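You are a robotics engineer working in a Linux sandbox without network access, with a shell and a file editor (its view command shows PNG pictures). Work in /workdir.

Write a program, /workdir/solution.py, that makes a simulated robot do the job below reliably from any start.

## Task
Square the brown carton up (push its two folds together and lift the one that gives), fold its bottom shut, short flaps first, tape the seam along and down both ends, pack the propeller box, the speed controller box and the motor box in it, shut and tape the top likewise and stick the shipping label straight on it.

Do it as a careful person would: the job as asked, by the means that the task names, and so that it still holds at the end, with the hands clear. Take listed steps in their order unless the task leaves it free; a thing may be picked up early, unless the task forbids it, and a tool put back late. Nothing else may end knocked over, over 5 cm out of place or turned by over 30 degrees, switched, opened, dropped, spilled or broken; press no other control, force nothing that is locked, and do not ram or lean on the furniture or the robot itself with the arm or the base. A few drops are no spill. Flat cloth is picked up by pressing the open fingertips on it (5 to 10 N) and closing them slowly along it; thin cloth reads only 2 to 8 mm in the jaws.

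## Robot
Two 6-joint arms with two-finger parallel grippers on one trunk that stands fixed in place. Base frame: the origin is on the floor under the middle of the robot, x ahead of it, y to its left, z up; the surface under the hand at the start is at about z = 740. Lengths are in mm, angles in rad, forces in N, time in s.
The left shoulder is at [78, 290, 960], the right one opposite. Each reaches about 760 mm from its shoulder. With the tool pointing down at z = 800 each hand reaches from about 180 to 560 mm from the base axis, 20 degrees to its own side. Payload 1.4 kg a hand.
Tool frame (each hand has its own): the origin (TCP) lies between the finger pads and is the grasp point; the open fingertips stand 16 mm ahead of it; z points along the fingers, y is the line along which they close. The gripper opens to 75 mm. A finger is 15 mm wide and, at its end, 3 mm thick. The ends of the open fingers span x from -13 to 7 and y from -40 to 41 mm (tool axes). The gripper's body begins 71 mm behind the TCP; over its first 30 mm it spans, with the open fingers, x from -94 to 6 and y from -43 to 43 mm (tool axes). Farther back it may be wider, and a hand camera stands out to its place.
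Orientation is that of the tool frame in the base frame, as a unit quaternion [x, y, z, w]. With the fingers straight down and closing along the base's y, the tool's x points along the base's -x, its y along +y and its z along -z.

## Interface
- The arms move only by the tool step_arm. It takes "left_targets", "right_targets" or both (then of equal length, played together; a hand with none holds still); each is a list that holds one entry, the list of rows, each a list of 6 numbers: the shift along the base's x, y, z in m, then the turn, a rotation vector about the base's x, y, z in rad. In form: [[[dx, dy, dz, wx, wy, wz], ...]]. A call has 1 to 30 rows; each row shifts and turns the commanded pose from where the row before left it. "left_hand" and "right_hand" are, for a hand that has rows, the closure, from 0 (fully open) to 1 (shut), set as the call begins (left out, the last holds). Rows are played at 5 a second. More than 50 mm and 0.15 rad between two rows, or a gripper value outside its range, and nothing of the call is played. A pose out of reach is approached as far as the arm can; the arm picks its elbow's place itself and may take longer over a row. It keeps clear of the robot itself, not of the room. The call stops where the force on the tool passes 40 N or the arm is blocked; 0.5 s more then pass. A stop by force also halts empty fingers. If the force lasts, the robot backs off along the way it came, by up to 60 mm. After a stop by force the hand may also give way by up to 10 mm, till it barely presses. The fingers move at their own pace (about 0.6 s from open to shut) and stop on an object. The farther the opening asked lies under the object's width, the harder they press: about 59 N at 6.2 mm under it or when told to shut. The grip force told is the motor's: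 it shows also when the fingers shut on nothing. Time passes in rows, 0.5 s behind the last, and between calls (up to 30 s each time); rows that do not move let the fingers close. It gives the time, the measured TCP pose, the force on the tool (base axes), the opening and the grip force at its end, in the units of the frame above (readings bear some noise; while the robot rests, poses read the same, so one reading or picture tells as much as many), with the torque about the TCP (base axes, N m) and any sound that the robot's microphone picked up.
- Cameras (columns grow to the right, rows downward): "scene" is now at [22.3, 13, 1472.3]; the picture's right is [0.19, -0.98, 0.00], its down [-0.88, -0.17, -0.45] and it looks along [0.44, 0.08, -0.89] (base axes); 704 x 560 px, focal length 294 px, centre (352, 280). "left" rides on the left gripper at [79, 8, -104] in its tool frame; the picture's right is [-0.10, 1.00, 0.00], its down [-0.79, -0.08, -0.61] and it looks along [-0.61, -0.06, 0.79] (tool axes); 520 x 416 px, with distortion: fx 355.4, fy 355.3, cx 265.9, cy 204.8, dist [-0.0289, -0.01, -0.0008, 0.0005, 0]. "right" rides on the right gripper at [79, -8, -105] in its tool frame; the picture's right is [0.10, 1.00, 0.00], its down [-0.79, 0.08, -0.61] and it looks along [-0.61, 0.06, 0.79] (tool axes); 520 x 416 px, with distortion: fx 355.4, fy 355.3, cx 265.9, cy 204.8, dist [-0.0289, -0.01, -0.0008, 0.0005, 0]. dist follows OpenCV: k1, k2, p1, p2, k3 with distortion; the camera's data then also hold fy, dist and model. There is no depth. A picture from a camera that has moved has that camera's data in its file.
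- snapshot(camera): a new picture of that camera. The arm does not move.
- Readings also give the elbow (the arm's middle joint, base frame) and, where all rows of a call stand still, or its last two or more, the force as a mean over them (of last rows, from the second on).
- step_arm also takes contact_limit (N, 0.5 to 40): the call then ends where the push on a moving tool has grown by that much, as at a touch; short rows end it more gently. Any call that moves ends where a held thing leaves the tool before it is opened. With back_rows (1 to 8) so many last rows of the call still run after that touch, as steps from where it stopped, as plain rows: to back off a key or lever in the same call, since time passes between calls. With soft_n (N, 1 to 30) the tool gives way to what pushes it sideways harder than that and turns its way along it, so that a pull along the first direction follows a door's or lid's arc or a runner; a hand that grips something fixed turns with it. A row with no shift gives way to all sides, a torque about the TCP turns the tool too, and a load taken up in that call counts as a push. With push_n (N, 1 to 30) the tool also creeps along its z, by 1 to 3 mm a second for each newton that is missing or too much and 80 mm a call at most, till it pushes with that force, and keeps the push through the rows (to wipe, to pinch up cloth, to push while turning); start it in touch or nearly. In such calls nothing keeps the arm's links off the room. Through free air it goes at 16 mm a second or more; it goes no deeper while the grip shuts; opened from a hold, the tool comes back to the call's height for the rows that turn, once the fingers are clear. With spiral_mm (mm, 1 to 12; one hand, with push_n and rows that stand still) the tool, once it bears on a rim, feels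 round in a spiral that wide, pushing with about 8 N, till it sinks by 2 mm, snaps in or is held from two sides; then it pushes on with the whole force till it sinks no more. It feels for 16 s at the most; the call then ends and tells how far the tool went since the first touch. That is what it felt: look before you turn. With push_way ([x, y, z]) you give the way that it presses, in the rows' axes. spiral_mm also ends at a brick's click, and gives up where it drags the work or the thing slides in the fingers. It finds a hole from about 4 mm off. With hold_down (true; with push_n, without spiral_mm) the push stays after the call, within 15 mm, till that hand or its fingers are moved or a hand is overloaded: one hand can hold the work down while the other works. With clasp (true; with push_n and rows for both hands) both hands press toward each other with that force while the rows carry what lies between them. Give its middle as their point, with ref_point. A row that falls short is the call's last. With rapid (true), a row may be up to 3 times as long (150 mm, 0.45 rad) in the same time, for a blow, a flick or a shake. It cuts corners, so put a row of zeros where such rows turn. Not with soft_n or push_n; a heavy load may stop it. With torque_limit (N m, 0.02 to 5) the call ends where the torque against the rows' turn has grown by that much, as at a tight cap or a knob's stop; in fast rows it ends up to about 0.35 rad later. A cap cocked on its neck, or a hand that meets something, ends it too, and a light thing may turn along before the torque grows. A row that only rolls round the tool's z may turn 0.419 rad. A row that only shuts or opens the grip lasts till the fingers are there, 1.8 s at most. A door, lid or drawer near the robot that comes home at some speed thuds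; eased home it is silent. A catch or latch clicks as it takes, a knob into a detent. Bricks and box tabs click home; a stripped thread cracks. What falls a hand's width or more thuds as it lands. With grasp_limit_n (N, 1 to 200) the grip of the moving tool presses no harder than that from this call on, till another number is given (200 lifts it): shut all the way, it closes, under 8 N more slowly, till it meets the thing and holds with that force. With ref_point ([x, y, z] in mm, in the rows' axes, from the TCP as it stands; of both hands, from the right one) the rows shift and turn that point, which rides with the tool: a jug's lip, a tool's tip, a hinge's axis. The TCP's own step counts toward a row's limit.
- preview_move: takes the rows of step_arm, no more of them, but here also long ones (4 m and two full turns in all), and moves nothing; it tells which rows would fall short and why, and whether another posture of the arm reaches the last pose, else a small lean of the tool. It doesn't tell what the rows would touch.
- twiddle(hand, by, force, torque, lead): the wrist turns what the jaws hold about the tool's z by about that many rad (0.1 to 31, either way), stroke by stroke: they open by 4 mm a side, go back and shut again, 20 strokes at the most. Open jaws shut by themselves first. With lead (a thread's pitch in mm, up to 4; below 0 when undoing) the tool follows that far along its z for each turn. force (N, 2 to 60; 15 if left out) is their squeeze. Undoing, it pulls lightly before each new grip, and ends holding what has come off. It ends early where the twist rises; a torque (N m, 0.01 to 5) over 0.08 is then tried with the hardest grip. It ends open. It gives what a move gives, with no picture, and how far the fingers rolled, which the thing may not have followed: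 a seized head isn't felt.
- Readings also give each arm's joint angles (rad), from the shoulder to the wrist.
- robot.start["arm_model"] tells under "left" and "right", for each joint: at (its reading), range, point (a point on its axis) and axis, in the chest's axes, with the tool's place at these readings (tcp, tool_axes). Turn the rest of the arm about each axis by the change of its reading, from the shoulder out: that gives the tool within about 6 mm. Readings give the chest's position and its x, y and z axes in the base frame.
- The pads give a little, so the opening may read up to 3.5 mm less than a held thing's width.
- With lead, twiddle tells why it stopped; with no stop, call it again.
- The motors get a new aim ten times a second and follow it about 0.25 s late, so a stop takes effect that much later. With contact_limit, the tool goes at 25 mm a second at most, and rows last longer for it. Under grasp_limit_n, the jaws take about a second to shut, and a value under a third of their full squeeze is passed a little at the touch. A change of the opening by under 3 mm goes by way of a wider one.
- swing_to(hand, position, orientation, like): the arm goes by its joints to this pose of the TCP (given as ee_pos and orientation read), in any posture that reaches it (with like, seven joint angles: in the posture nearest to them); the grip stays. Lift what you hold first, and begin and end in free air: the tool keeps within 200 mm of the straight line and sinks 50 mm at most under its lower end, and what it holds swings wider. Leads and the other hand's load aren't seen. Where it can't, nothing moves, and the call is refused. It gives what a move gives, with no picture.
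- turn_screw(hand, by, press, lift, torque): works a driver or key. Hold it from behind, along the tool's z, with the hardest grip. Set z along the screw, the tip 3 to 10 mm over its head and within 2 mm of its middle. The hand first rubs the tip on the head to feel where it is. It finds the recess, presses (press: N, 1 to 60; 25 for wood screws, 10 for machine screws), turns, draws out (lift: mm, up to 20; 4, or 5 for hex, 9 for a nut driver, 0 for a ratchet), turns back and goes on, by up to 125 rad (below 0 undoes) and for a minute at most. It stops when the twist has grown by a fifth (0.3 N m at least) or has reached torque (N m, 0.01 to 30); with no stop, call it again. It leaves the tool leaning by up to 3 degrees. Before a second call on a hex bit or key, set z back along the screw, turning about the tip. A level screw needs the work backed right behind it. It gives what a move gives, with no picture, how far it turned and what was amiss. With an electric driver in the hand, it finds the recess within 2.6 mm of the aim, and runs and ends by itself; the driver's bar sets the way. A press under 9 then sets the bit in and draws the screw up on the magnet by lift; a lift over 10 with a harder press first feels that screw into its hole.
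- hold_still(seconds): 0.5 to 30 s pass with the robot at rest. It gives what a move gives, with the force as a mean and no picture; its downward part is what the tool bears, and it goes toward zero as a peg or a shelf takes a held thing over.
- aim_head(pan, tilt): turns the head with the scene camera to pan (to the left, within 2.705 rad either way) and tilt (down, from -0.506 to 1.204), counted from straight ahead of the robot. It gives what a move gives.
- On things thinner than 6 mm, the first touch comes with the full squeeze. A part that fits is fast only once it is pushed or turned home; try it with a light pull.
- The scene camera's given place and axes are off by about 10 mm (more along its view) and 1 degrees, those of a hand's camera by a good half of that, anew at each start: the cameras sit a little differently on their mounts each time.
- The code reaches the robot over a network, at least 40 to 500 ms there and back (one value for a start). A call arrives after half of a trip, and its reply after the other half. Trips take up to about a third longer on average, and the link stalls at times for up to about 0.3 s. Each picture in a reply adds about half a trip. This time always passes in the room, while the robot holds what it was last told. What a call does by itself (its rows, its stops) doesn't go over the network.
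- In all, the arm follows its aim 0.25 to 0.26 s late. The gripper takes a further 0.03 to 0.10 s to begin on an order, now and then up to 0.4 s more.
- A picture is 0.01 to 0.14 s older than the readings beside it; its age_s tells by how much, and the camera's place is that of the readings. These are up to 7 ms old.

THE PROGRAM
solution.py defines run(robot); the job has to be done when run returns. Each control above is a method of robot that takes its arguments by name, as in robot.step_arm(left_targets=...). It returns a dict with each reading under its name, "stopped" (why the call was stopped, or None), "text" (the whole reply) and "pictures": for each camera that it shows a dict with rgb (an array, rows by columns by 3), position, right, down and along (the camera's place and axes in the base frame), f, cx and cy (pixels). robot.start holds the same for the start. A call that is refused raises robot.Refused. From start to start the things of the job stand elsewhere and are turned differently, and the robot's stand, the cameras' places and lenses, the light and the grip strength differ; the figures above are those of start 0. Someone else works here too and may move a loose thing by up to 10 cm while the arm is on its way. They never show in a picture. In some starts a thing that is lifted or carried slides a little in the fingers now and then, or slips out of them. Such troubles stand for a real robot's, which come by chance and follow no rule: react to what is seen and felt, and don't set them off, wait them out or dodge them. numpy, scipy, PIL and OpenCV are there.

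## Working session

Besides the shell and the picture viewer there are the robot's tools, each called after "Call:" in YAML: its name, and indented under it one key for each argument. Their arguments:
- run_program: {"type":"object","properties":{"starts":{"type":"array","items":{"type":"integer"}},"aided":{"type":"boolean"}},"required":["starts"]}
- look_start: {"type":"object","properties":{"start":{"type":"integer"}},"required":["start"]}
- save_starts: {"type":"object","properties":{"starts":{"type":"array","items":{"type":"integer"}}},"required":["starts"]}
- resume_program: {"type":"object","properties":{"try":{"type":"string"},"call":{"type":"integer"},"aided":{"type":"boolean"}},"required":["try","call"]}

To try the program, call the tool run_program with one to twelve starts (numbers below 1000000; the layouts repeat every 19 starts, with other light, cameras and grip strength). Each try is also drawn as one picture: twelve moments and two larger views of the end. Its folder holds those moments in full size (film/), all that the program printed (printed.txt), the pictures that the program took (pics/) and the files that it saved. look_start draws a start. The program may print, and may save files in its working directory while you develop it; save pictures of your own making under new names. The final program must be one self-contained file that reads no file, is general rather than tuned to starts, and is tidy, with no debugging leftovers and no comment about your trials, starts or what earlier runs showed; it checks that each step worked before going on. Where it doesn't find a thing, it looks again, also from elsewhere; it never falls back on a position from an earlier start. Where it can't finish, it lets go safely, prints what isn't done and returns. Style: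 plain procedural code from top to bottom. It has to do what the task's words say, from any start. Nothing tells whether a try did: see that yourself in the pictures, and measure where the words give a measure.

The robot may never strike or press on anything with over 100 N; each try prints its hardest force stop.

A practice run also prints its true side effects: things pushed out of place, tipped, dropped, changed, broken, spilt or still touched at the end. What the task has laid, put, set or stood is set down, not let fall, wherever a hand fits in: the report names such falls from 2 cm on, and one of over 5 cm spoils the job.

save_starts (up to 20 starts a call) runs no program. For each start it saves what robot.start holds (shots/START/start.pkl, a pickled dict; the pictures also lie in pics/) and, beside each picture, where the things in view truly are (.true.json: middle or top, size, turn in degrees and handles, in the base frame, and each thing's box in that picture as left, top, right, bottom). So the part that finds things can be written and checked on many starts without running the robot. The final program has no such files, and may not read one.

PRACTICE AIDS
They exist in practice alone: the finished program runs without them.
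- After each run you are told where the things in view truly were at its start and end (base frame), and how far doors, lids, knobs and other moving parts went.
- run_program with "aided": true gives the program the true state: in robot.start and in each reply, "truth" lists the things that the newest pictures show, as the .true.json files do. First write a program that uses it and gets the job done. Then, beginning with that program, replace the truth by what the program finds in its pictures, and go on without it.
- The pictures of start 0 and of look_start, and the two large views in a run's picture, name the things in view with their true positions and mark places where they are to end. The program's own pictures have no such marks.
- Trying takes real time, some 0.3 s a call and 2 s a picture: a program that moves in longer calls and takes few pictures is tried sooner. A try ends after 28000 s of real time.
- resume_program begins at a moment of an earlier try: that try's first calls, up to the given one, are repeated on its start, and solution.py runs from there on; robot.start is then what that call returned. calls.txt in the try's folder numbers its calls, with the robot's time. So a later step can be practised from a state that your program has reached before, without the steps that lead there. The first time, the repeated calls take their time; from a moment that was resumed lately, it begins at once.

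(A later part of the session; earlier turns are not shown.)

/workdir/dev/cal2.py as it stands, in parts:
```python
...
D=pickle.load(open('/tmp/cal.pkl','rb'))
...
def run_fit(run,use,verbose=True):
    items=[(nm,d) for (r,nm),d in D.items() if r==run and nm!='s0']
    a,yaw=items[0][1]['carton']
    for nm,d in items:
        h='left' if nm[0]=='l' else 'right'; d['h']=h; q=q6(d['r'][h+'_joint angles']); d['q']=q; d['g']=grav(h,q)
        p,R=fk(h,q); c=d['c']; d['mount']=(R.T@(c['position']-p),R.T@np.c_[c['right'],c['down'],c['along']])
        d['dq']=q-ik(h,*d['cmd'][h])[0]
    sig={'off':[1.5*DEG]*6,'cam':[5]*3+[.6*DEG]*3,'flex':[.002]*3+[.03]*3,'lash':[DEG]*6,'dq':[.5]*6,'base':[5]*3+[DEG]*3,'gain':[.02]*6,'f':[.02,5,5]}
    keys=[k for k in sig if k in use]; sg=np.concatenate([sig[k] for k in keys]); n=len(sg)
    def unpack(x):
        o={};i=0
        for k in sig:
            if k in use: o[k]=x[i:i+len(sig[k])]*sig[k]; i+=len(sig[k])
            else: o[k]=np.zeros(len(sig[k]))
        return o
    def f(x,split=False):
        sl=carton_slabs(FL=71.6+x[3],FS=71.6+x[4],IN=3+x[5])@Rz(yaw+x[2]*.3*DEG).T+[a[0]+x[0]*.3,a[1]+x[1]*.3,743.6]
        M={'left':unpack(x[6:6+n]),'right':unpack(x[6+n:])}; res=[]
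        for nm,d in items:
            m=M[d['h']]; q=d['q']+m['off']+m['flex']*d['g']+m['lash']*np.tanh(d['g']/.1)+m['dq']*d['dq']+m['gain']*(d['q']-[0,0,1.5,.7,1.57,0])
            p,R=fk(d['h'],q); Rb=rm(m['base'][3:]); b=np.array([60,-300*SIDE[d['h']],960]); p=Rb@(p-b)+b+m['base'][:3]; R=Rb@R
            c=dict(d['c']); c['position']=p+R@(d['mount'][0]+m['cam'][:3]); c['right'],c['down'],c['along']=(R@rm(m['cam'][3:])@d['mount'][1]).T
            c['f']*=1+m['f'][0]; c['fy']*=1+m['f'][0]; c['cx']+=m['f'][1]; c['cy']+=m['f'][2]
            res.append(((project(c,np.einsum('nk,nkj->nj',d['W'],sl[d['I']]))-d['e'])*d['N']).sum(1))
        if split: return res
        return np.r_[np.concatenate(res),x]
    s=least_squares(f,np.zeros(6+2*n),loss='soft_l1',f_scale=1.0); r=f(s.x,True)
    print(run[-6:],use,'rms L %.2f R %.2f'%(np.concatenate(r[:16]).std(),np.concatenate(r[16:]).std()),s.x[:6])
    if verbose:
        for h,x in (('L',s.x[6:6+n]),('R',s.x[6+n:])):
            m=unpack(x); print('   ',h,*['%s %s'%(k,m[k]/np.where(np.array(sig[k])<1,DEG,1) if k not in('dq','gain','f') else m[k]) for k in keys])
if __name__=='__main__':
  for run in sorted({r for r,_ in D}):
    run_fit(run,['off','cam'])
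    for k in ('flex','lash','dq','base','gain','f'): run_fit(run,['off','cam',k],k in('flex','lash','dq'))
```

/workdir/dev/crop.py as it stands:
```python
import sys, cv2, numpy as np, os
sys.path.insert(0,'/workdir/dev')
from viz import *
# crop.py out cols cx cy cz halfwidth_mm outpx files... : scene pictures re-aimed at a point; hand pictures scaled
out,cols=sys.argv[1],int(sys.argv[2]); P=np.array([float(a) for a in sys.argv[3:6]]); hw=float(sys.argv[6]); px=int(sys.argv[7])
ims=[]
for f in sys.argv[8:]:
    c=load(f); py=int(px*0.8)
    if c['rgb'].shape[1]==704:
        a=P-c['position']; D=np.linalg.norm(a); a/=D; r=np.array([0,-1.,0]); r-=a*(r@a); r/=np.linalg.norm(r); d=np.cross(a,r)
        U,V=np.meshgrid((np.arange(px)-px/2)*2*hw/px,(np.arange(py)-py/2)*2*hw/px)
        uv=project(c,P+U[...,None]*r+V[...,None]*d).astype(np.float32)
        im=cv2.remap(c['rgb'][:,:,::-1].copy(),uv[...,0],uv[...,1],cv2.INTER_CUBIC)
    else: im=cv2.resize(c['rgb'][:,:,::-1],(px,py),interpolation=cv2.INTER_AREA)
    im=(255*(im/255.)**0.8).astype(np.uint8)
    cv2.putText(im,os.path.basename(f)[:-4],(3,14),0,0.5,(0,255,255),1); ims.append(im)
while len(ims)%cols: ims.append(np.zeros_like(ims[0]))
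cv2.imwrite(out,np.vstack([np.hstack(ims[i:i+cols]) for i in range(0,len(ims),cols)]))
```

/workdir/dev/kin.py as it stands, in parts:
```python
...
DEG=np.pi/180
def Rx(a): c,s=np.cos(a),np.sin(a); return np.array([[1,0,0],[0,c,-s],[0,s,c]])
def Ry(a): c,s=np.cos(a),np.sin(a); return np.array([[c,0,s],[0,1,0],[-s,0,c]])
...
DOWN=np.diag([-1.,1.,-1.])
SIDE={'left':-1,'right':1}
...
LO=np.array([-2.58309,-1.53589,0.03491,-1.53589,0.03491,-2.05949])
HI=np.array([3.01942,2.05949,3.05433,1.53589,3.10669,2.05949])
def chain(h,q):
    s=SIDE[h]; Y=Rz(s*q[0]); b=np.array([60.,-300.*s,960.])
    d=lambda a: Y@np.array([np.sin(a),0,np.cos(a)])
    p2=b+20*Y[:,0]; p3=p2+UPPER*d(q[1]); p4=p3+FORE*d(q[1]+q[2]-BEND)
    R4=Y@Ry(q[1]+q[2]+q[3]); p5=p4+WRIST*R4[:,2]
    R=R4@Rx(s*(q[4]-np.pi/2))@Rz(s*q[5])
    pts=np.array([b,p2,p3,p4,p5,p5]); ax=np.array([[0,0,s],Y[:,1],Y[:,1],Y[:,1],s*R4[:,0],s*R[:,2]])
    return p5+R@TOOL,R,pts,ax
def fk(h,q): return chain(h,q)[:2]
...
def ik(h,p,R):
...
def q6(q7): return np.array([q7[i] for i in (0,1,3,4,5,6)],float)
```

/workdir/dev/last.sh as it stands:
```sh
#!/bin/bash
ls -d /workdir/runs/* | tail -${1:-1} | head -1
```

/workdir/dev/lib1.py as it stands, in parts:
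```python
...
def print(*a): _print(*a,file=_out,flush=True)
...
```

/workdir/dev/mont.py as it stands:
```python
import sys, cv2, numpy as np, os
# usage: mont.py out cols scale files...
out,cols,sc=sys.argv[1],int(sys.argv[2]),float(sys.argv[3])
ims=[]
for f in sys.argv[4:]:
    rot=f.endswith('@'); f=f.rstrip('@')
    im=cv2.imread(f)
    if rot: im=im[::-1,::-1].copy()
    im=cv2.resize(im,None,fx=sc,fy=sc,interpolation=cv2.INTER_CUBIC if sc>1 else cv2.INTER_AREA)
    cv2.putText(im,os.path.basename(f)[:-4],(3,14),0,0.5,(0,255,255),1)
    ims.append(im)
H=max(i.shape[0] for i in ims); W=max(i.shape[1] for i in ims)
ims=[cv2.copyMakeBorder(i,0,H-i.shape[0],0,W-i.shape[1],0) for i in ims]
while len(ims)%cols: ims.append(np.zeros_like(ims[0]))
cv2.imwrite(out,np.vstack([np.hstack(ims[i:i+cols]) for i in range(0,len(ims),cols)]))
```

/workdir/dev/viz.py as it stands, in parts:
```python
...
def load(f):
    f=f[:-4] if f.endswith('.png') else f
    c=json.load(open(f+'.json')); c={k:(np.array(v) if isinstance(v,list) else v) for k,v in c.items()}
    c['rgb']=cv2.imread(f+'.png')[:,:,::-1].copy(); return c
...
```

```bash
cd /workdir; python3 dev/cal1.py; python3 dev/cal2.py
```

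```text
s0 [ -5.9 -13.6 -17.9] [-0.7  0.4  0.5] 199 199 0.32
l01 [-18.6  -0.2  -1. ] [-0.4 -2.1  1.7] 115 147 0.83
r00 [  1.1  -7.2 -12. ] [ 1.8 -0.2  0.2] 103 127 0.81
s0 [-1.9  5.1 -9.5] [-0.2 -0.2  0.8] 171 171 0.31
start0 ['off', 'cam'] rms L 0.95 R 1.16 [ -9.58 -20.91  -5.8   -1.25  -1.17   0.63]
    L off [ 0.89 -0.53  1.3  -1.8   0.57  0.36] cam [ 6.79 -2.74 -8.72 -0.71 -0.36  0.24]
    R off [-1.57  0.72 -0.05  1.26 -0.5   0.84] cam [ 2.93 -4.64  2.65 -0.08 -0.67  0.07]
start0 ['off', 'cam', 'flex'] rms L 0.93 R 0.84 [ -9.15 -19.2   -5.76  -1.2   -1.26   0.54]
    L off [ 0.81 -0.61  1.75 -1.71  0.49  0.33] cam [ 6.6  -2.65 -8.31 -0.75 -0.34  0.26] flex [ 0.   -0.01 -0.06 -0.18  0.29 -0.  ]
    R off [-1.5  -0.49  0.05  1.44 -0.52  0.62] cam [ 0.43 -4.91  3.6  -0.17 -0.15  0.29] flex [-0.    0.07  0.02  0.7   1.05  0.  ]
start0 ['off', 'cam', 'lash'] rms L 0.91 R 0.83 [ -2.61 -13.17  -5.32  -1.18  -1.22   0.53]
    L off [ 0.55 -0.53  1.03 -1.74  0.51  0.23] cam [ 6.58 -2.41 -8.44 -0.74 -0.27  0.29] lash [-0.   -0.23  0.41  0.02  0.15 -0.  ]
    R off [-1.42  0.04 -0.02  1.34 -0.56  0.9 ] cam [ 0.18 -4.83  5.33 -0.01 -0.28 -0.01] lash [-0.   -0.02 -0.01  0.2   0.09  0.  ]
start0 ['off', 'cam', 'dq'] rms L 0.67 R 1.14 [ -7.89 -21.15  -5.61  -1.32  -1.15   0.71]
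    L off [ 0.85 -0.11  0.77 -1.55  0.62  0.15] cam [ 7.97 -1.96 -8.83 -0.51 -0.55  0.06] dq [ 0.53  0.02 -0.02  0.02  0.06  0.04]
    R off [-1.61  0.67 -0.1   1.32 -0.49  0.76] cam [ 2.39 -4.14  3.31 -0.04 -0.63  0.06] dq [ 0.    0.01  0.   -0.   -0.    0.  ]
start0 ['off', 'cam', 'base'] rms L 0.89 R 0.94 [-0.01  0.03 -0.83 -0.76 -0.99  0.68]
start0 ['off', 'cam', 'gain'] rms L 0.92 R 0.95 [ -1.23 -10.91  -4.72  -1.16  -1.11   0.47]
start0 ['off', 'cam', 'f'] rms L 0.92 R 1.13 [ -8.75 -20.97  -5.77  -1.2   -1.25   0.7 ]
start1 ['off', 'cam'] rms L 1.45 R 0.76 [-14.45  29.19   1.56  -1.55  -1.42   0.98]
    L off [-0.73  0.53  0.58  2.45  2.07 -1.23] cam [ 1.64  3.05  0.85 -0.23 -0.37 -0.39]
    R off [ 0.27 -0.62  0.53  0.48 -0.99  3.06] cam [ 3.72 -1.09 -4.47  0.54  0.5   0.4 ]
start1 ['off', 'cam', 'flex'] rms L 1.34 R 0.67 [-14.05   7.54  -0.38  -1.34  -1.46   0.85]
    L off [-0.31  1.37  0.51  2.93  2.02 -1.33] cam [ 0.19  3.54  5.12 -0.31 -0.25 -0.31] flex [ 0.   -0.1  -0.06 -0.38  0.65  0.  ]
    R off [-0.5  -0.94  0.81  0.13 -0.99  3.09] cam [ 4.83 -0.54 -6.77  0.69  0.38  0.29] flex [-0.    0.07  0.01  0.11 -0.29  0.  ]
start1 ['off', 'cam', 'lash'] rms L 1.34 R 0.73 [-11.7   30.24   1.76  -1.41  -1.4    0.98]
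    L off [-0.77 -0.33  0.93  2.23  2.04 -1.2 ] cam [ 0.07  4.03  4.94 -0.2  -0.15 -0.32] lash [-0.   -0.15  0.37  0.34  0.37  0.  ]
    R off [ 0.31 -0.32  0.28  0.41 -0.98  3.16] cam [ 4.09 -1.2  -4.26  0.55  0.42  0.29] lash [-0.   -0.14  0.12  0.01 -0.12  0.  ]
start1 ['off', 'cam', 'dq'] rms L 0.60 R 0.63 [-13.69  24.38   1.33  -1.3   -1.07   0.75]
    L off [-0.46  0.61  0.14  2.86  2.33 -0.57] cam [ 1.25  4.4   1.29 -0.08 -0.37  0.05] dq [0.64 0.06 0.01 0.04 0.12 0.25]
    R off [ 0.06 -0.4   0.4   0.5  -1.    3.11] cam [ 4.56 -0.98 -5.66  0.61  0.43  0.27] dq [ 0.52  0.02 -0.07 -0.12 -0.01  0.05]
start1 ['off', 'cam', 'base'] rms L 1.34 R 0.67 [-0.06  0.08 -0.21 -1.08 -1.02  0.9 ]
start1 ['off', 'cam', 'gain'] rms L 1.26 R 0.64 [-9.15 11.6   0.18 -1.37 -1.36  0.71]
start1 ['off', 'cam', 'f'] rms L 1.40 R 0.77 [-12.99  25.43   0.86  -1.64  -1.54   0.96]
```

```bash
cd /workdir; python3 - <<'EOF'
s=open('dev/cal2.py').read()
s=s.replace("'f':[.02,5,5]}","'f':[.02,5,5],'play':[.3*DEG]*6,'len':[2.]*5,'bias':[1.001]}")
s=s.replace("+m['dq']*d['dq']","+m['dq']*d['dq']+m['play']*np.tanh(d['dq']/(.05*DEG))*np.exp(-(d['g']/.15)**2)")
s=s.replace("p,R=fk(d['h'],q); Rb","p,R,pts,_=chain(d['h'],q); p=p+R@m['len'][:3]+(pts[2]-pts[1])/264*m['len'][3]+(pts[3]-pts[2])/252*m['len'][4]; Rb")
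s=s.replace("*d['N']).sum(1))","*d['N']).sum(1)+m['bias'][0])")
s=s.replace("return np.r_[np.concatenate(res),x]","return np.r_[np.concatenate(res)/4,x]").replace("f_scale=1.0","f_scale=.3")
s=s.replace("loss='soft_l1',f_scale=.3","loss='linear'")
s=s.replace("    if verbose:","    if verbose:\n        print('   ',np.array([np.sqrt((a**2).mean()) for a in r]).round(1).tolist())")
s=s[:s.index("    run_fit(run,['off','cam'])")]+"""    b=['off','cam','play','bias']
    run_fit(run,b)
    for k in ('flex','lash','base','gain','len','f'): run_fit(run,b+[k],False)
    run_fit(run,b+['flex','lash','base','gain'])
"""
open('dev/cal2.py','w').write(s)
EOF
python3 dev/cal2.py
```

```text
start0 ['off', 'cam', 'play', 'bias'] rms L 0.79 R 1.23 [-2.17 -1.75 -3.   -1.37 -1.16  0.73]
    [0.9, 1.2, 0.8, 0.6, 0.7, 0.4, 0.4, 0.8, 0.5, 0.5, 1.2, 1.0, 0.9, 0.6, 0.5, 0.6, 1.2, 1.0, 0.5, 1.8, 1.6, 1.3, 0.6, 2.2, 0.5, 1.2, 1.2, 1.3, 1.2, 1.5, 0.8, 0.9]
    L off [ 0.26 -0.13  1.11 -1.6   0.57  0.39] cam [  8.    -2.41 -10.34  -0.54  -0.57   0.03] play [ 0.11 -0.   -0.    0.01  0.    0.07] bias [-0.41]
    R off [-0.95  0.12 -0.47  1.52 -0.66  0.36] cam [ 3.04 -4.91  4.15  0.03 -0.43  0.2 ] play [ 0.09 -0.33 -0.    0.05 -0.08 -0.15] bias [1.99]
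start0 ['off', 'cam', 'play', 'bias', 'flex'] rms L 0.76 R 0.88 [-0.6  -0.23 -2.68 -1.06 -1.04  0.6 ]
start0 ['off', 'cam', 'play', 'bias', 'lash'] rms L 0.74 R 0.83 [-0.69 -0.68 -2.74 -1.15 -1.16  0.64]
start0 ['off', 'cam', 'play', 'bias', 'base'] rms L 0.68 R 0.87 [-0.03  0.03 -0.76 -0.72 -0.76  0.68]
start0 ['off', 'cam', 'play', 'bias', 'gain'] rms L 0.76 R 0.92 [-0.11 -0.02 -2.33 -1.16 -1.11  0.57]
start0 ['off', 'cam', 'play', 'bias', 'len'] rms L 0.77 R 0.93 [-0.01  0.11 -2.42 -1.25 -1.22  0.64]
start0 ['off', 'cam', 'play', 'bias', 'f'] rms L 0.78 R 1.22 [-2.15 -1.76 -2.88 -1.37 -1.15  0.75]
start0 ['off', 'cam', 'play', 'bias', 'flex', 'lash', 'base', 'gain'] rms L 0.57 R 0.69 [-0.02  0.   -0.63 -0.84 -0.92  0.69]
    [0.7, 1.0, 0.5, 0.6, 0.4, 0.5, 0.3, 0.5, 0.3, 0.2, 0.7, 0.8, 0.6, 0.6, 0.5, 0.4, 1.1, 0.4, 0.8, 0.8, 0.4, 0.5, 0.5, 1.1, 0.4, 0.5, 1.0, 0.4, 0.5, 0.5, 0.7, 0.4]
    L off [ 0.19 -0.04  0.58 -1.98  0.5   1.01] cam [ 6.97 -0.74 -6.9  -0.15 -0.41 -0.13] flex [-0.   -0.01  0.01  0.49  0.41  0.  ] lash [ 0.   -0.02  0.26  0.1   0.32 -0.  ] base [-4.45  1.38  0.49  0.28 -1.15 -0.08] gain [-0.    0.01  0.01  0.01  0.01  0.  ] play [ 0.1   0.    0.    0.06 -0.07  0.21] bias [-0.29]
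    R off [ 0.01  0.01 -0.09  1.69 -0.54  0.71] cam [ 0.87 -4.39  3.68 -0.11 -0.28  0.24] flex [-0.    0.04  0.04 -0.02  1.14  0.  ] lash [ 0.   -0.04 -0.04  0.2   0.03 -0.  ] base [ 6.43 -1.5  -1.58 -0.13 -0.5   0.  ] gain [-0.   -0.   -0.   -0.01  0.   -0.  ] play [ 0.07 -0.   -0.    0.02  0.02 -0.06] bias [0.12]
start1 ['off', 'cam', 'play', 'bias'] rms L 1.13 R 0.64 [-1.83  1.34 -0.69 -1.04 -1.29  0.76]
    [0.9, 0.6, 1.8, 0.8, 1.0, 0.6, 0.8, 1.7, 0.7, 0.8, 1.7, 1.3, 1.4, 1.2, 1.1, 0.8, 0.6, 0.7, 0.7, 0.5, 0.9, 0.5, 0.9, 0.4, 0.5, 0.5, 0.6, 0.4, 0.4, 0.6, 0.8, 0.8]
    L off [-0.46  0.25  0.51  2.14  2.02 -1.07] cam [-3.17  3.85  8.45 -0.33 -0.08  0.04] play [ 0.15 -0.    0.   -0.    0.11  0.2 ] bias [-0.89]
    R off [-0.81 -0.4   0.21  0.59 -0.97  2.71] cam [ 4.11 -0.1  -4.58  0.73  0.49  0.42] play [ 0.13  0.   -0.    0.06  0.05 -0.01] bias [-0.16]
start1 ['off', 'cam', 'play', 'bias', 'flex'] rms L 0.74 R 0.55 [-0.51  0.47 -0.51 -0.87 -1.06  0.74]
start1 ['off', 'cam', 'play', 'bias', 'lash'] rms L 0.98 R 0.58 [-1.32  1.42 -0.46 -0.97 -1.34  0.74]
start1 ['off', 'cam', 'play', 'bias', 'base'] rms L 0.71 R 0.53 [-0.09  0.09 -0.03 -0.86 -0.71  0.86]
start1 ['off', 'cam', 'play', 'bias', 'gain'] rms L 0.70 R 0.52 [-0.33  0.38 -0.48 -0.91 -1.01  0.68]
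start1 ['off', 'cam', 'play', 'bias', 'len'] rms L 0.82 R 0.57 [-0.3   0.19 -0.46 -1.06 -1.07  0.82]
start1 ['off', 'cam', 'play', 'bias', 'f'] rms L 1.10 R 0.64 [-1.78  1.27 -0.71 -1.04 -1.25  0.7 ]
start1 ['off', 'cam', 'play', 'bias', 'flex', 'lash', 'base', 'gain'] rms L 0.50 R 0.43 [-0.04  0.05  0.09 -0.63 -0.56  0.7 ]
    [0.6, 0.6, 0.4, 0.5, 0.5, 0.6, 0.4, 0.4, 0.3, 0.4, 0.5, 0.4, 0.4, 0.6, 0.4, 0.7, 0.5, 0.4, 0.5, 0.3, 0.5, 0.5, 0.4, 0.4, 0.3, 0.5, 0.4, 0.4, 0.3, 0.3, 0.5, 0.5]
    L off [-0.28  0.3   0.38  2.2   2.04 -0.22] cam [-1.41  5.14  8.87 -0.02 -0.24 -0.12] flex [ 0.   -0.07  0.01 -0.78 -0.11 -0.  ] lash [-0.    0.13  0.17  0.98  0.12  0.  ] base [ 4.97 -0.84  3.64  0.65 -0.43  0.12] gain [ 0.01  0.01  0.01  0.    0.   -0.  ] play [0.14 0.   0.   0.   0.08 0.03] bias [-0.62]
    R off [-0.25  0.43  0.06  0.02 -0.97  2.92] cam [ 4.46 -0.23 -4.08  0.66  0.47  0.46] flex [-0.    0.   -0.    0.21  0.88  0.  ] lash [-0.    0.19  0.03  0.1   0.07 -0.  ] base [-1.22 -3.6   0.93 -0.05 -0.75 -0.11] gain [ 0.   -0.    0.    0.    0.01  0.  ] play [ 0.14 -0.   -0.    0.04  0.04  0.03] bias [-0.15]
```

```bash
cd /workdir
cat > dev/cal3.py <<'EOF'
import sys; sys.path.insert(0,'dev')
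exec(open('dev/cal2.py').read().split("if __name__")[0].replace("    if verbose:","    global OUT; OUT={h:{k:v.tolist() for k,v in unpack(x).items()} for h,x in (('left',s.x[6:6+n]),('right',s.x[6+n:]))}\n    if verbose:"))
res={}
for run in sorted({r for r,_ in D}):
    run_fit(run,['off','cam','play','flex','base']); res[int(run.split('start')[1])]=OUT
    res[int(run.split('start')[1])]['scene']=D[run,'s0']['x'].tolist()
open('dev/devcal.py','w').write('DEVCAL='+repr(res)+'\n')
EOF
python3 dev/cal3.py
cat > dev/lib2.py <<'EOF'
import cv2, pickle, json
np.set_printoptions(precision=1,suppress=True,linewidth=200)
HANDS=('left','right')
_out=open('out.txt','w')
def log(*a): print(*a,file=_out,flush=True)
KP=np.array([80,80,80,10,10,10.]); DRAG=np.array([.2,1.0,.9,1.0,.9,.9])*DEG
TIP=np.array([-3,0,16.]); ZERO=np.zeros(3); G=np.array([0,0,-9.81])
class S: pass
def rv(R): return Rot.from_matrix(R).as_rotvec()
def rm(w): return Rot.from_rotvec(w).as_matrix()
def frame(z,x=None,y=None):
    z=np.array(z,float); z/=np.linalg.norm(z)
    if x is not None:
        x=np.array(x,float); x-=z*(x@z); x/=np.linalg.norm(x); return np.c_[x,np.cross(z,x),z]
    y=np.array(y,float); y-=z*(y@z); y/=np.linalg.norm(y); return np.c_[np.cross(y,z),y,z]
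def torque(h,q,point,F):
    p,R,pts,ax=chain(h,q); return (np.cross(p+R@point-pts,F)*ax).sum(1)/1000
def grav(h,q):
    p,R,pts,ax=chain(h,q); t=np.zeros(6)
    for m,c,n in [(1.24,(pts[1]+pts[2])/2,2),(0.85,(pts[2]+pts[3])/2,3),(0.46,(pts[3]+pts[4])/2,4),(0.35,pts[4],5),(0.75,pts[4]+70*R[:,2],6)]:
        t[:n]+=(np.cross(c-pts[:n],m*G)*ax[:n]).sum(1)/1000
    return t
def truefk(h,q,F=ZERO):
    m=S.cal[h]; mass,com=S.load[h]
    t=grav(h,q)+torque(h,q,com,mass*G)-torque(h,q,S.ref[h],F)
    p,R=fk(h,q+m['off']+m['flex']*t); Rb=rm(m['base'][3:]); b=np.array([60,-300*SIDE[h],960])
    return Rb@(p-b)+b+m['base'][:3],Rb@R
def solve(h,p,R,F=ZERO):
    p=p-R@S.ref[h]; pa,Ra=p,R
    for _ in range(3):
        q,mg=ik(h,pa,Ra); pt,Rt=truefk(h,q,F); pa=pa+p-pt; Ra=R@Rt.T@Ra
    return ik(h,pa,Ra)
def joints(h): return q6(S.r[h+'_joint angles'])
def where(h):
    p,R=truefk(h,joints(h),S.goal[h][2]); return p+R@S.ref[h],R
def init(robot,start=0):
    S.robot=robot; S.r=robot.start; S.log=[]; S.truth={t['name']:t for t in robot.start.get('truth',[])}
    S.cal={h:{k:np.array(v) for k,v in DEVCAL[start][h].items()} for h in HANDS}
    S.load={h:(0,ZERO) for h in HANDS}; S.ref={h:ZERO for h in HANDS}; S.goal={h:(0,0,ZERO) for h in HANDS}
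    S.qc={}; S.qd={}; S.lag={}; S.trim={}
    for h in HANDS: resync(h)
    S.log.append(('start',{},{k:v for k,v in S.r.items() if k not in('pictures','text')},dict(S.qc)))
def save(): 
    st={k:getattr(S,k) for k in ('load','ref','goal','qc','qd','lag','trim')}
    S.log[-1]=S.log[-1]+(pickle.dumps(st),)
def restore(path,n):
    for k,v in pickle.loads(pickle.load(open(path,'rb'))[n][-1]).items(): setattr(S,k,v)
def resync(h):
    S.qc[h]=joints(h); S.qd[h]=joints(h); S.lag[h]=np.zeros(6); S.trim[h]=np.zeros(6); S.goal[h]=(0,0,ZERO); S.goal[h]=(*where(h),ZERO)
def ref(h,point):
    p,R,F=S.goal[h]; S.goal[h]=(p+R@(point-S.ref[h]),R,F); S.ref[h]=np.array(point,float)
def call(name,**kw):
    r=getattr(S.robot,name)(**kw)
    if 'left_ee_pos' in r: S.r=r
    S.log.append((name,kw,{k:v for k,v in r.items() if k!='pictures'},dict(S.qc))); save()
    pickle.dump(S.log,open('log.pkl','wb'))
    return r
def felt(h):
    q=joints(h); mass,com=S.load[h]; t=KP*(S.qc[h]-q-DRAG*S.lag[h])+torque(h,q,com,mass*G)
    A=np.array([torque(h,q,S.ref[h],e) for e in np.eye(3)]).T; w=1/np.array([.3,1.2,1.2,.2,.2,.2])
    return np.linalg.lstsq(A*w[:,None],t*w,rcond=None)[0]
def show(h,tag=''):
    p,R=where(h); pg,Rg,F=S.goal[h]
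    log('%3d %5.0f'%(len(S.log)-1,S.r['time']),tag,h[0],pg.round(0),'e',p-pg,rv(R@Rg.T)/DEG,'push',felt(h),'w%.0f'%S.r[h+'_width'],(S.r['stopped'] or '')[:90])
def command(h,q,F):
    S.lag[h]=np.clip(S.lag[h]+(q-S.qd[h])/(.25*DEG),-1,1); S.qd[h]=q; mass,com=S.load[h]
    return q+DRAG*S.lag[h]+S.trim[h]+(torque(h,q,S.ref[h],F)-torque(h,q,com,mass*G))/KP
def play(paths,tag='',quiet=False,still=1,**kw):
    n=max(len(v) for v in paths.values())+still
    cmds={h:[S.qc[h]]+[command(h,*v[min(i,len(v)-1)]) for i in range(n)] for h,v in paths.items()}
    seq={h:[c[0]] for h,c in cmds.items()}
    for i in range(n):
        m=1
        for h,c in cmds.items():
            a,b=fk(h,c[i]),fk(h,c[i+1]); m=max(m,int(np.ceil(max(np.linalg.norm(a[0]-b[0])/46,np.linalg.norm(rv(a[1]@b[1].T))/.14))))
        for h,c in cmds.items(): seq[h]+=[c[i]+(c[i+1]-c[i])*(k+1)/m for k in range(m)]
    n=len(seq[h])-1
    for i in range(0,n,30):
        a={}
        for h,c in seq.items():
            c=[np.clip(q,LO+.01,HI-.01) for q in c[i:i+31]]; P=[fk(h,q) for q in c]; S.qc[h]=c[-1]
            a[h+'_targets']=[[[float(x) for x in np.r_[(p1-p0)/1000,rv(R1@R0.T)]] for (p0,R0),(p1,R1) in zip(P,P[1:])]]
        r=call('step_arm',**a,**kw)
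        if r['stopped']:
            for h in paths: show(h,tag); resync(h)
            save(); return r['stopped']
    if not quiet:
        for h in paths: show(h,tag)
def full(h,g,cur):
    return (cur[0] if g[0] is None else np.array(g[0],float),cur[1] if len(g)<2 or g[1] is None else g[1],np.array(g[2],float) if len(g)>2 else ZERO)
def go(step=30,astep=0.11,fstep=2.,**kw):
    goals={h:kw.pop(h) for h in HANDS if h in kw}; goals={h:(g if isinstance(g,list) else [g]) for h,g in goals.items()}
    paths={h:[] for h in goals}; worst={h:(9,0) for h in goals}
    for k in range(max(len(g) for g in goals.values())):
        nxt={h:full(h,g[min(k,len(g)-1)],S.goal[h]) for h,g in goals.items()}
        n=int(max(1,*[np.ceil(max(np.linalg.norm(nxt[h][0]-S.goal[h][0])/step,np.linalg.norm(rv(nxt[h][1]@S.goal[h][1].T))/astep,np.linalg.norm(nxt[h][2]-S.goal[h][2])/fstep)) for h in goals]))
        for h in goals:
            (p0,R0,F0),(p1,R1,F1)=S.goal[h],nxt[h]; w=rv(R1@R0.T)
            for t in np.arange(1,n+1)/n:
                F=F0+(F1-F0)*t; q,mg=solve(h,p0+(p1-p0)*t,rm(w*t)@R0,F); paths[h].append((q,F))
                if mg<worst[h][0]: worst[h]=(mg,q)
            S.goal[h]=nxt[h]
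    for h,(mg,q) in worst.items():
        if mg<0: log('   !! unreachable',h,round(mg,2),q/DEG)
    return play(paths,**kw)
def jgo(step=40,astep=0.13,**kw):
    goals={h:kw.pop(h) for h in HANDS if h in kw}; paths={}
    for h,g in goals.items():
        S.goal[h]=g=full(h,g,S.goal[h]); q0=S.qd[h]; q1,mg=solve(h,*g)
        if mg<0: log('   !! unreachable',h,round(mg,2),q1/DEG)
        P=[fk(h,q0+(q1-q0)*t) for t in np.linspace(0,1,9)]
        n=int(1+8*max(max(np.linalg.norm(a[0]-b[0])/step,np.linalg.norm(rv(a[1]@b[1].T))/astep) for a,b in zip(P,P[1:])))
        paths[h]=[(q0+(q1-q0)*(i+1)/n,g[2]) for i in range(n)]
    return play(paths,**kw)
def grip(h,c,n=4,**kw): return play({h:[(S.qd[h],S.goal[h][2])]},still=n,tag='grip',**{h+'_hand':c},**kw)
def snap(cam,name=None):
    r=call('snapshot',camera=cam); p=dict(r['pictures'][cam])
    if name:
        cv2.imwrite(name+'.png',p['rgb'][:,:,::-1]); d={k:(v.tolist() if hasattr(v,'tolist') else v) for k,v in p.items() if k!='rgb'}
        json.dump(d,open(name+'.json','w'))
    S.truth={t['name']:t for t in r.get('truth',[])}
    return p
def tr(*keys):
    out=[]
    for n,t in S.truth.items():
        if any(k in n+'$' for k in keys):
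            n=n.replace('brown carton ','').replace(' flap','')
            out.append('%s=%s'%(n,t['now']) if 'now' in t else '%s %s y%s t%s'%(n,t.get('centre',t.get('top')),t.get('yaw'),t.get('tilt')))
    log('    T:','; '.join(sorted(out)))
EOF
cat > dev/mk.sh <<'EOF'
#!/bin/bash
cd /workdir; cat dev/kin.py dev/devcal.py dev/lib2.py "$@" > solution.py; python3 -m py_compile solution.py; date
EOF
cat > dev/e4.py <<'EOF'
def RL(a): return Rx(-a*DEG)@Ry(-25*DEG)@DOWN   # pointing to -y
def RR(a): return Rx(a*DEG)@Ry(-25*DEG)@DOWN    # pointing to +y
def look(n):
    snap('scene',n); tr('wall','carton$'); 
def run(robot):
    init(robot)
    call('aim_head',pan=-0.3,tilt=1.1)
    for h in HANDS: ref(h,TIP)
    k=0
    for al,ar,zl,zr in ((-17,-17,741,742),(-17,-27,741,742),(10,-27,741,742),(10,10,743,750)):
        jgo(left=([365,45,800],RL(al)),right=([365,-345,800],RR(ar)),left_hand=1,right_hand=1)
        go(left=([365,40,zl],),right=([365,-340,zr],),step=12)
        go(left=([365,28,zl],None,[0,-2,0]),right=([365,-328,zr],None,[0,2,0]),step=4)
        snap('left','l%d'%k); snap('right','r%d'%k)
        for F in (10,20,28):
            if go(left=(None,None,[0,-F,0]),right=(None,None,[0,F,0]),still=3): break
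            look('a%d_%d'%(k,F))
            if S.truth['brown carton back wall']['now']<173: return
        go(left=(None,None),right=(None,None))
        go(left=([365,40,zl],),right=([365,-340,zr],),step=6)
        go(left=([365,45,800],),right=([365,-345,800],),step=12); k+=1
EOF
dev/mk.sh dev/e4.py
```

```text
start0 ['off', 'cam', 'play', 'flex', 'base'] rms L 0.66 R 0.78 [-0.04  0.   -0.7  -0.82 -0.83  0.69]
    [0.8, 1.2, 0.6, 0.5, 0.5, 0.3, 0.2, 0.6, 0.3, 0.3, 1.0, 1.0, 0.6, 0.7, 0.4, 0.4, 1.1, 0.5, 0.8, 0.7, 0.5, 0.9, 0.8, 1.2, 0.5, 0.5, 0.9, 0.7, 1.1, 0.7, 0.6, 0.4]
    L off [ 0.18  0.25  1.28 -1.79  0.43  1.09] cam [ 7.3  -1.11 -7.37 -0.2  -0.48 -0.13] flex [ 0.   -0.   -0.02  0.19  1.11 -0.  ] base [-4.28  1.18 -0.53  0.03 -1.44 -0.08] play [ 0.11  0.   -0.    0.14  0.02  0.16]
    R off [ 0.07 -0.48 -0.03  1.59 -0.53  0.77] cam [ 1.33 -4.79  2.88 -0.19 -0.27  0.28] flex [-0.    0.07  0.03  0.63  1.04  0.  ] base [ 7.73 -1.49 -2.21 -0.15 -0.37  0.03] play [ 0.04  0.18  0.   -0.02 -0.12 -0.05]
start1 ['off', 'cam', 'play', 'flex', 'base'] rms L 0.62 R 0.48 [-0.05  0.06  0.14 -0.83 -0.8   0.75]
    [0.7, 0.7, 0.9, 0.6, 0.7, 0.6, 0.5, 0.5, 0.3, 0.5, 0.5, 0.4, 0.6, 0.7, 0.6, 0.8, 0.6, 0.5, 0.5, 0.4, 0.5, 0.5, 0.4, 0.4, 0.4, 0.5, 0.5, 0.4, 0.4, 0.4, 0.5, 0.7]
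    L off [ 0.06  1.55  0.37  2.92  1.98 -0.27] cam [ 0.1   4.57  4.62 -0.12 -0.41 -0.09] flex [-0.   -0.11  0.02 -0.81  0.27  0.  ] base [ 5.34 -1.45  1.22  0.51 -0.48 -0.03] play [ 0.15 -0.    0.    0.    0.13  0.06]
    R off [-0.32  0.58  0.07  0.17 -0.93  2.77] cam [ 4.62 -0.2  -4.45  0.68  0.45  0.43] flex [-0.    0.02 -0.01  0.42  0.5  -0.  ] base [-0.87 -3.24  0.54  0.13 -0.78 -0.14] play [ 0.13 -0.   -0.    0.02  0.05  0.03]
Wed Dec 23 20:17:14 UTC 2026
```

Call:
run_program:
  starts: [0]
  aided: true

```text
start 0: the program ran to its end; ended at 83 s after 49 calls; force stops 1, the hardest at 40 N; side effects: none; picture: runs/008_start0/film.png
truly, at the start (base frame, mm): brown carton middle [365.0, -80.0, 742.0], turned -90.0 degrees; propeller box middle [365.0, 155.0, 754.0], turned -93.0 degrees; brown carton inside top [323.0, -80.0, 813.0], turned -90.0 degrees; speed controller box middle [222.0, 278.0, 753.0], turned 2.0 degrees; motor box middle [237.0, 108.0, 761.0], turned -65.0 degrees; shipping label middle [468.0, 150.0, 815.0], turned -90.0 degrees; brown carton left bottom flap middle [285.0, -45.0, 748.0], turned to 0.0 degrees (shut 90.0, open 0.0); brown carton left wall middle [365.0, -45.0, 748.0], turned to 2.0 degrees (shut 90.0, open 0.0); brown carton front bottom flap middle [281.0, -80.0, 742.0], turned to 0.0 degrees (shut 90.0, open 0.0); brown carton left top flap middle [445.0, -45.0, 748.0], turned to 0.0 degrees (shut 90.0, open 0.0); brown carton front top flap middle [449.0, -80.0, 742.0], turned to 0.0 degrees (shut 90.0, open 0.0); brown carton back bottom flap middle [281.0, -220.0, 751.0], turned to 0.0 degrees (shut 90.0, open 0.0); brown carton back wall middle [365.0, -220.0, 751.0], turned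 to 178.0 degrees (shut 90.0, open 0.0); brown carton back top flap middle [449.0, -220.0, 751.0], turned to 0.0 degrees (shut 90.0, open 0.0); label feeder middle [501.0, 150.0, 777.0], turned -90.0 degrees; carton leaflet middle [699.0, -150.0, 873.0], turned -90.0 degrees
truly, at the end (base frame, mm): brown carton middle [364.0, -80.0, 742.0], turned -89.0 degrees; propeller box middle [365.0, 155.0, 754.0], turned -93.0 degrees; brown carton inside top [322.0, -80.0, 813.0], turned -89.0 degrees; speed controller box middle [222.0, 278.0, 753.0], turned 2.0 degrees; motor box middle [237.0, 108.0, 761.0], turned -65.0 degrees; shipping label middle [468.0, 150.0, 815.0], turned -90.0 degrees; brown carton left wall middle [364.0, -45.0, 748.0], turned to 2.0 degrees (shut 90.0, open 0.0); brown carton right wall middle [366.0, -255.0, 744.0], turned to 2.0 degrees (shut 90.0, open 0.0); red tape gun middle [389.0, -441.0, 769.0], turned 10.0 degrees; brown carton right bottom flap middle [286.0, -256.0, 744.0], turned to -0.0 degrees (shut 90.0, open 0.0); brown carton left bottom flap middle [284.0, -46.0, 748.0], turned to 0.0 degrees (shut 90.0, open 0.0); brown carton back wall middle [366.0, -220.0, 751.0], turned to 178.0 degrees (shut 90.0, open 0.0); brown carton left top flap middle [444.0, -44.0, 748.0], turned to 0.0 degrees (shut 90.0, open 0.0); brown carton right top flap middle [446.0, -254.0, 744.0], turned to -0.0 degrees (shut 90.0, open 0.0); brown carton back bottom flap middle [282.0, -221.0, 751.0], turned to 0.0 degrees (shut 90.0, open 0.0); brown carton front bottom flap middle [280.0, -81.0, 742.0], turned to 0.0 degrees (shut 90.0, open 0.0)
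truly, parts that move: brown carton left bottom flap turns from 90 (shut) to 0 (open) degrees: 0 at the start, 0 to 0 on the way, 0 at the end; brown carton left wall turns from 90 (shut) to 0 (open) degrees: 2 at the start, 2 to 2 on the way, 2 at the end; brown carton front bottom flap turns from 90 (shut) to 0 (open) degrees: 0 at the start, 0 to 0 on the way, 0 at the end; brown carton left top flap turns from 90 (shut) to 0 (open) degrees: 0 at the start, 0 to 0 on the way, 0 at the end; brown carton front top flap turns from 90 (shut) to 0 (open) degrees: 0 at the start, 0 to 0 on the way, 0 at the end; brown carton back bottom flap turns from 90 (shut) to 0 (open) degrees: 0 at the start, 0 to 0 on the way, 0 at the end; brown carton back wall turns from 90 (shut) to 0 (open) degrees: 178 at the start, 178 to 178 on the way, 178 at the end; brown carton back top flap turns from 90 (shut) to 0 (open) degrees: 0 at the start, 0 to 0 on the way, 0 at the end
```

```bash
cd /workdir; cd $(dev/last.sh); cut -c1-170 out.txt; python3 ../../dev/crop.py /tmp/a.png 5 365 -130 790 280 320 l?.png r?.png a*28.png
```

```text
  2     5  l [365.  45. 800.] e [-2.6  0.  -3. ] [-0.1  0.4 -0.1] push [0.2 0.3 0.7] w0 
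  2     5  r [ 365. -345.  800.] e [-3.4  0.5 -1. ] [-0.3  0.5  0.1] push [ 1.3 -1.2 -2.9] w0 
  3     7  l [365.  40. 741.] e [-0.9  2.4  5.5] [0.3 0.  0.2] push [ 0.4 -0.4 -1.8] w0 stopped in row 6 (right hand): the force on the tool passed its limit at 40 N (the
  3     7  r [ 365. -340.  742.] e [-6.9 -5.6  3.8] [-1.3  1.4 -0.5] push [ 3.   0.2 -4.6] w0 stopped in row 6 (right hand): the force on the tool passed its limit at 40 
  4     9  l [365.  28. 741.] e [ 2.3 -3.8  7. ] [-1.  -0.   0.5] push [ 0.1 -2.4 -1.1] w0 
  4     9  r [ 365. -328.  742.] e [-5.2 -7.2  2.3] [-1.7  1.1 -0.7] push [ 1.6  3.1 -2.2] w0 
  7    13  l [365.  28. 741.] e [ 3.4 -3.9  8.1] [-0.8 -0.5  0.6] push [  0.3 -10.2  -2.1] w0 
  7    13  r [ 365. -328.  742.] e [-5.4 -8.4  2.8] [-2.5  1.2 -0.9] push [ 2.7 10.2 -5.8] w0 
    T: back wall=178.0; brown carton [365.0, -83.0, 742.0] y-90.0 t0; left wall=2.0
  9    17  l [365.  28. 741.] e [ 6.3  2.5 10.3] [ 1.  -1.3  0.2] push [  0.3 -20.9  -3.8] w0 stopped in row 8 (left hand): the arm was blocked (hand on something outside
  9    17  r [ 365. -328.  742.] e [ -6.5 -17.    6.2] [-5.   1.4 -1.4] push [ 3.8 21.6 -8.9] w0 stopped in row 8 (left hand): the arm was blocked (hand on something outs
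 10    18  l [367.  24. 748.] e [0.4 0.6 0.3] [ 0.2 -0.1  0. ] push [-0.  -0.  -0.2] w0 
 10    18  r [ 361. -334.  745.] e [-0.  -0.7  0.2] [-0.2 -0.  -0.1] push [ 0.1  0.  -0.4] w0 
 11    20  l [365.  40. 741.] e [  3.3 -12.2   5.2] [-1.9 -1.8 -0.3] push [ 1.   2.1 -3.6] w0 
 11    20  r [ 365. -340.  742.] e [-5.2  3.5  1.2] [-0.3  1.2  1. ] push [ 3.9 -4.  -9.3] w0 
 12    22  l [365.  45. 800.] e [-2.6 -5.3 -1.6] [-0.7  0.4 -0.1] push [ 1.   1.  -0.5] w0 
 12    22  r [ 365. -345.  800.] e [ 0.8  8.  -1.4] [ 1.6 -0.1  1. ] push [ 0.5 -2.4 -1.4] w0 
 13    23  l [365.  45. 800.] e [-2.5 -4.6 -0.9] [-0.8  0.4 -0.1] push [ 0.7  0.8 -0.2] w0 
 13    23  r [ 365. -345.  800.] e [-1.7  5.9 -5.2] [1.7 0.1 0. ] push [-0.7 -0.9  2.1] w0 
 14    26  l [365.  40. 741.] e [-0.7 -4.   4.4] [-1.1 -0.3  0.5] push [ 0.6  0.6 -1.7] w0 
 14    26  r [ 365. -340.  742.] e [-6.2  2.8  2.1] [-0.7  0.8  0.1] push [  5.4  -5.8 -11.1] w0 
 15    27  l [365.  28. 741.] e [ 0.6 -1.5  5.5] [-0.6 -0.3  0.6] push [ 0.2 -2.1 -1.4] w0 
 15    27  r [ 365. -328.  742.] e [-5.  -6.8  2.8] [-2.2  1.1 -0.7] push [ 2.2  1.8 -4.1] w0 
 18    31  l [365.  28. 741.] e [ 1.4 -2.   6.4] [-0.4 -0.8  0.8] push [ 0.6 -9.8 -2.5] w0 
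 18    31  r [ 365. -328.  742.] e [-5.3 -8.5  3.6] [-3.1  1.  -0.9] push [ 3.   9.3 -6.7] w0 
    T: back wall=178.0; brown carton [365.0, -82.0, 743.0] y-90.0 t1; left wall=2.0
 20    35  l [365.  28. 741.] e [4.2 5.1 8.6] [ 1.5 -1.5  0.4] push [  0.4 -20.7  -4.2] w0 stopped in row 8 (left hand): the arm was blocked (hand on something outside); 
 20    35  r [ 365. -328.  742.] e [ -8.4 -16.3   6.7] [-5.4  1.4 -1.5] push [ 4.1 20.5 -9.6] w0 stopped in row 8 (left hand): the arm was blocked (hand on something outs
 21    36  l [365.  26. 746.] e [0.4 0.6 0.3] [ 0.2 -0.1  0. ] push [-0.  -0.  -0.2] w0 
 21    36  r [ 360. -335.  744.] e [ 0.  -1.   0.6] [-0.4 -0.  -0. ] push [ 0.1  0.  -0.5] w0 
 22    38  l [365.  40. 741.] e [  1.8 -10.9   5.2] [-1.5 -1.3 -0.4] push [ 1.4  1.9 -3.8] w0 
 22    38  r [ 365. -340.  742.] e [-4.4  3.   2.1] [-0.6  1.1  1.4] push [ 3.9 -4.8 -8.3] w0 
 23    40  l [365.  45. 800.] e [-2.  -5.  -2.6] [-0.5  0.4  0.2] push [ 0.9  0.8 -0.1] w0 
 23    40  r [ 365. -345.  800.] e [ 3.5  8.8 -0.8] [ 1.5 -0.5  1.3] push [ 1.1 -3.4 -2.8] w0 
 24    42  l [365.  45. 800.] e [-3.9 -5.3 -3.4] [-0.9  0.4 -0. ] push [-0.1  2.3  3. ] w0 
 24    42  r [ 365. -345.  800.] e [ 2.1  7.7 -2.3] [ 1.4 -0.3  1. ] push [ 0.5 -2.7 -1.6] w0 
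 25    44  l [365.  40. 741.] e [-4.3 -4.6  3.8] [-1.2  0.8  0.5] push [ 1.7 -0.  -3.2] w0 
 25    44  r [ 365. -340.  742.] e [-3.2  3.7  2.5] [-0.2  0.2  0.2] push [ 4.4 -4.9 -9.2] w0 
 26    46  l [365.  28. 741.] e [-1.3 -2.   4. ] [-0.5  0.4  0.8] push [ 1.5 -2.7 -3.2] w0 
 26    46  r [ 365. -328.  742.] e [-3.9 -6.   2.4] [-2.   0.5 -0.6] push [ 1.7  1.7 -3.9] w0 
 29    50  l [365.  28. 741.] e [ 0.4 -2.4  4.8] [-0.2 -0.2  1.1] push [  1.5 -10.4  -3. ] w0 
 29    50  r [ 365. -328.  742.] e [-2.8 -6.8  3.5] [-2.7  0.2 -0.7] push [ 2.6  8.8 -6.8] w0 
    T: back wall=178.0; brown carton [365.0, -81.0, 743.0] y-89.0 t1; left wall=2.0
 31    53  l [365.  28. 741.] e [ 3.8 -2.1  6.6] [ 0.1 -1.2  1.7] push [  1.4 -20.2  -2.9] w0 
 31    53  r [ 365. -328.  742.] e [-3.2 -9.4  5.2] [-3.8  0.1 -1. ] push [  3.8  18.4 -10.5] w0 
    T: back wall=178.0; brown carton [365.0, -81.0, 743.0] y-89.0 t1; left wall=2.0
 33    56  l [365.  28. 741.] e [5.2 8.6 4.8] [ 2.5 -1.6  2. ] push [  1.4 -29.6  -3.7] w0 stopped in row 5 (right hand): the arm was blocked (hand on something outside);
 33    56  r [ 365. -328.  742.] e [ -7.4 -18.4   8.9] [-6.2  0.9 -1.6] push [  4.6  28.5 -12.3] w0 stopped in row 5 (right hand): the arm was blocked (hand on something 
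 34    57  l [363.  25. 746.] e [-0.1  0.6 -0.2] [0.2 0.  0.1] push [ 0.  -0.1 -0.1] w0 
 34    57  r [ 362. -333.  745.] e [ 0.  -0.9  0.5] [-0.3 -0.1 -0.1] push [ 0.1  0.  -0.5] w0 
 35    59  l [365.  40. 741.] e [  0.1 -12.5   4.6] [-2.3 -0.4 -0.7] push [0.6 2.2 0.1] w0 
 35    59  r [ 365. -340.  742.] e [-2.9  4.4  1.8] [-0.5  0.9  1.2] push [ 4.6 -5.7 -9.8] w0 
 36    61  l [365.  45. 800.] e [-1.5 -8.4  0.5] [-1.6  0.4 -0.6] push [0.2 1.6 1.1] w0 
 36    61  r [ 365. -345.  800.] e [ 3.2  8.8 -1.8] [ 1.5 -0.4  1. ] push [ 1.2 -3.5 -2.9] w0 
 37    64  l [365.  45. 800.] e [ 0.7 -6.5  1.5] [-1.2 -0.2 -0. ] push [0.  1.2 0.6] w0 
 37    64  r [ 365. -345.  800.] e [ 2.6  7.  -1.2] [ 1.4 -1.   0.1] push [-2.7 -1.8  3.6] w0 
 38    66  l [365.  40. 743.] e [-2.1 -3.6  2.3] [-1.   0.3  0.5] push [ 0.8  0.3 -1.4] w0 
 38    66  r [ 365. -340.  750.] e [ 0.6  7.  -4.7] [ 1.9 -0.5 -0.8] push [-3.3 -1.5  5.3] w0 
 39    68  l [365.  28. 743.] e [ 0.6 -0.2  2.7] [-0.4 -0.2  1. ] push [ 0.4 -2.4 -1.7] w0 
 39    68  r [ 365. -328.  750.] e [ 1.4  1.9 -4.7] [ 0.7 -0.6 -1. ] push [-3.5  1.4  6.3] w0 
 42    71  l [365.  28. 743.] e [ 3.3 -0.4  4.1] [-0.1 -0.8  1.4] push [  0.5 -10.4  -1.9] w0 
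 42    71  r [ 365. -328.  750.] e [ 1.9 -0.2 -4.7] [-0.2 -0.7 -1.4] push [-4.7  9.1  8.8] w0 
    T: back wall=178.0; brown carton [365.0, -79.0, 742.0] y-89.0 t0; left wall=2.0; right wall=2.0
 44    74  l [365.  28. 743.] e [5.8 0.3 4.8] [ 0.3 -1.6  2. ] push [  0.5 -20.   -1.4] w0 
 44    74  r [ 365. -328.  750.] e [ 1.9 -2.5 -5.4] [-1.2 -0.6 -1.9] push [-6.5 18.4 13.1] w0 
    T: back wall=178.0; brown carton [365.0, -79.0, 742.0] y-89.0 t0; left wall=2.0; right wall=2.0
 46    77  l [365.  28. 743.] e [7.  7.6 3.9] [ 2.2 -2.   1.9] push [  0.6 -28.9  -2.2] w0 stopped in row 6 (right hand): the arm was blocked (hand on something outside);
 46    77  r [ 365. -328.  750.] e [  4.1 -14.3  -4.7] [-3.6 -1.1 -3.1] push [-5.5 29.2 11.2] w0 stopped in row 6 (right hand): the arm was blocked (hand on something out
 47    78  l [365.  24. 747.] e [ 0.4  3.7 -0.9] [0.6 0.  0.3] push [-0.3 -0.6 -0.1] w0 
 47    78  r [ 366. -325.  746.] e [-0.1 -0.9 -0.2] [-0.3  0.1 -0.1] push [-0.1  0.1  0.5] w0 
 48    80  l [365.  40. 743.] e [  1.8 -10.7   3.1] [-2.1 -0.5 -0.3] push [-0.2  2.   1.2] w0 
 48    80  r [ 365. -340.  750.] e [-0.6  9.1 -0.5] [1.4 0.4 1.2] push [-2.2 -3.2  5.6] w0 
 49    82  l [365.  45. 800.] e [-0.1 -7.   0.8] [-1.3  0.  -0. ] push [0.  1.5 1.1] w0 
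 49    82  r [ 365. -345.  800.] e [-1.5 10.2  0.7] [1.5 0.2 1.2] push [-1.8 -3.3  3.8] w0 Traceback (most recent call last):
  File "/workdir/runs/008_start0/../../dev/crop.py", line 8, in <module>
    c=load(f); py=int(px*0.8)
  File "/workdir/dev/viz.py", line 4, in load
    c=json.load(open(f+'.json')); c={k:(np.array(v) if isinstance(v,list) else v) for k,v in c.items()}
                ~~~~^^^^^^^^^^^
FileNotFoundError: [Errno 2] No such file or directory: 'a*28.json'
```

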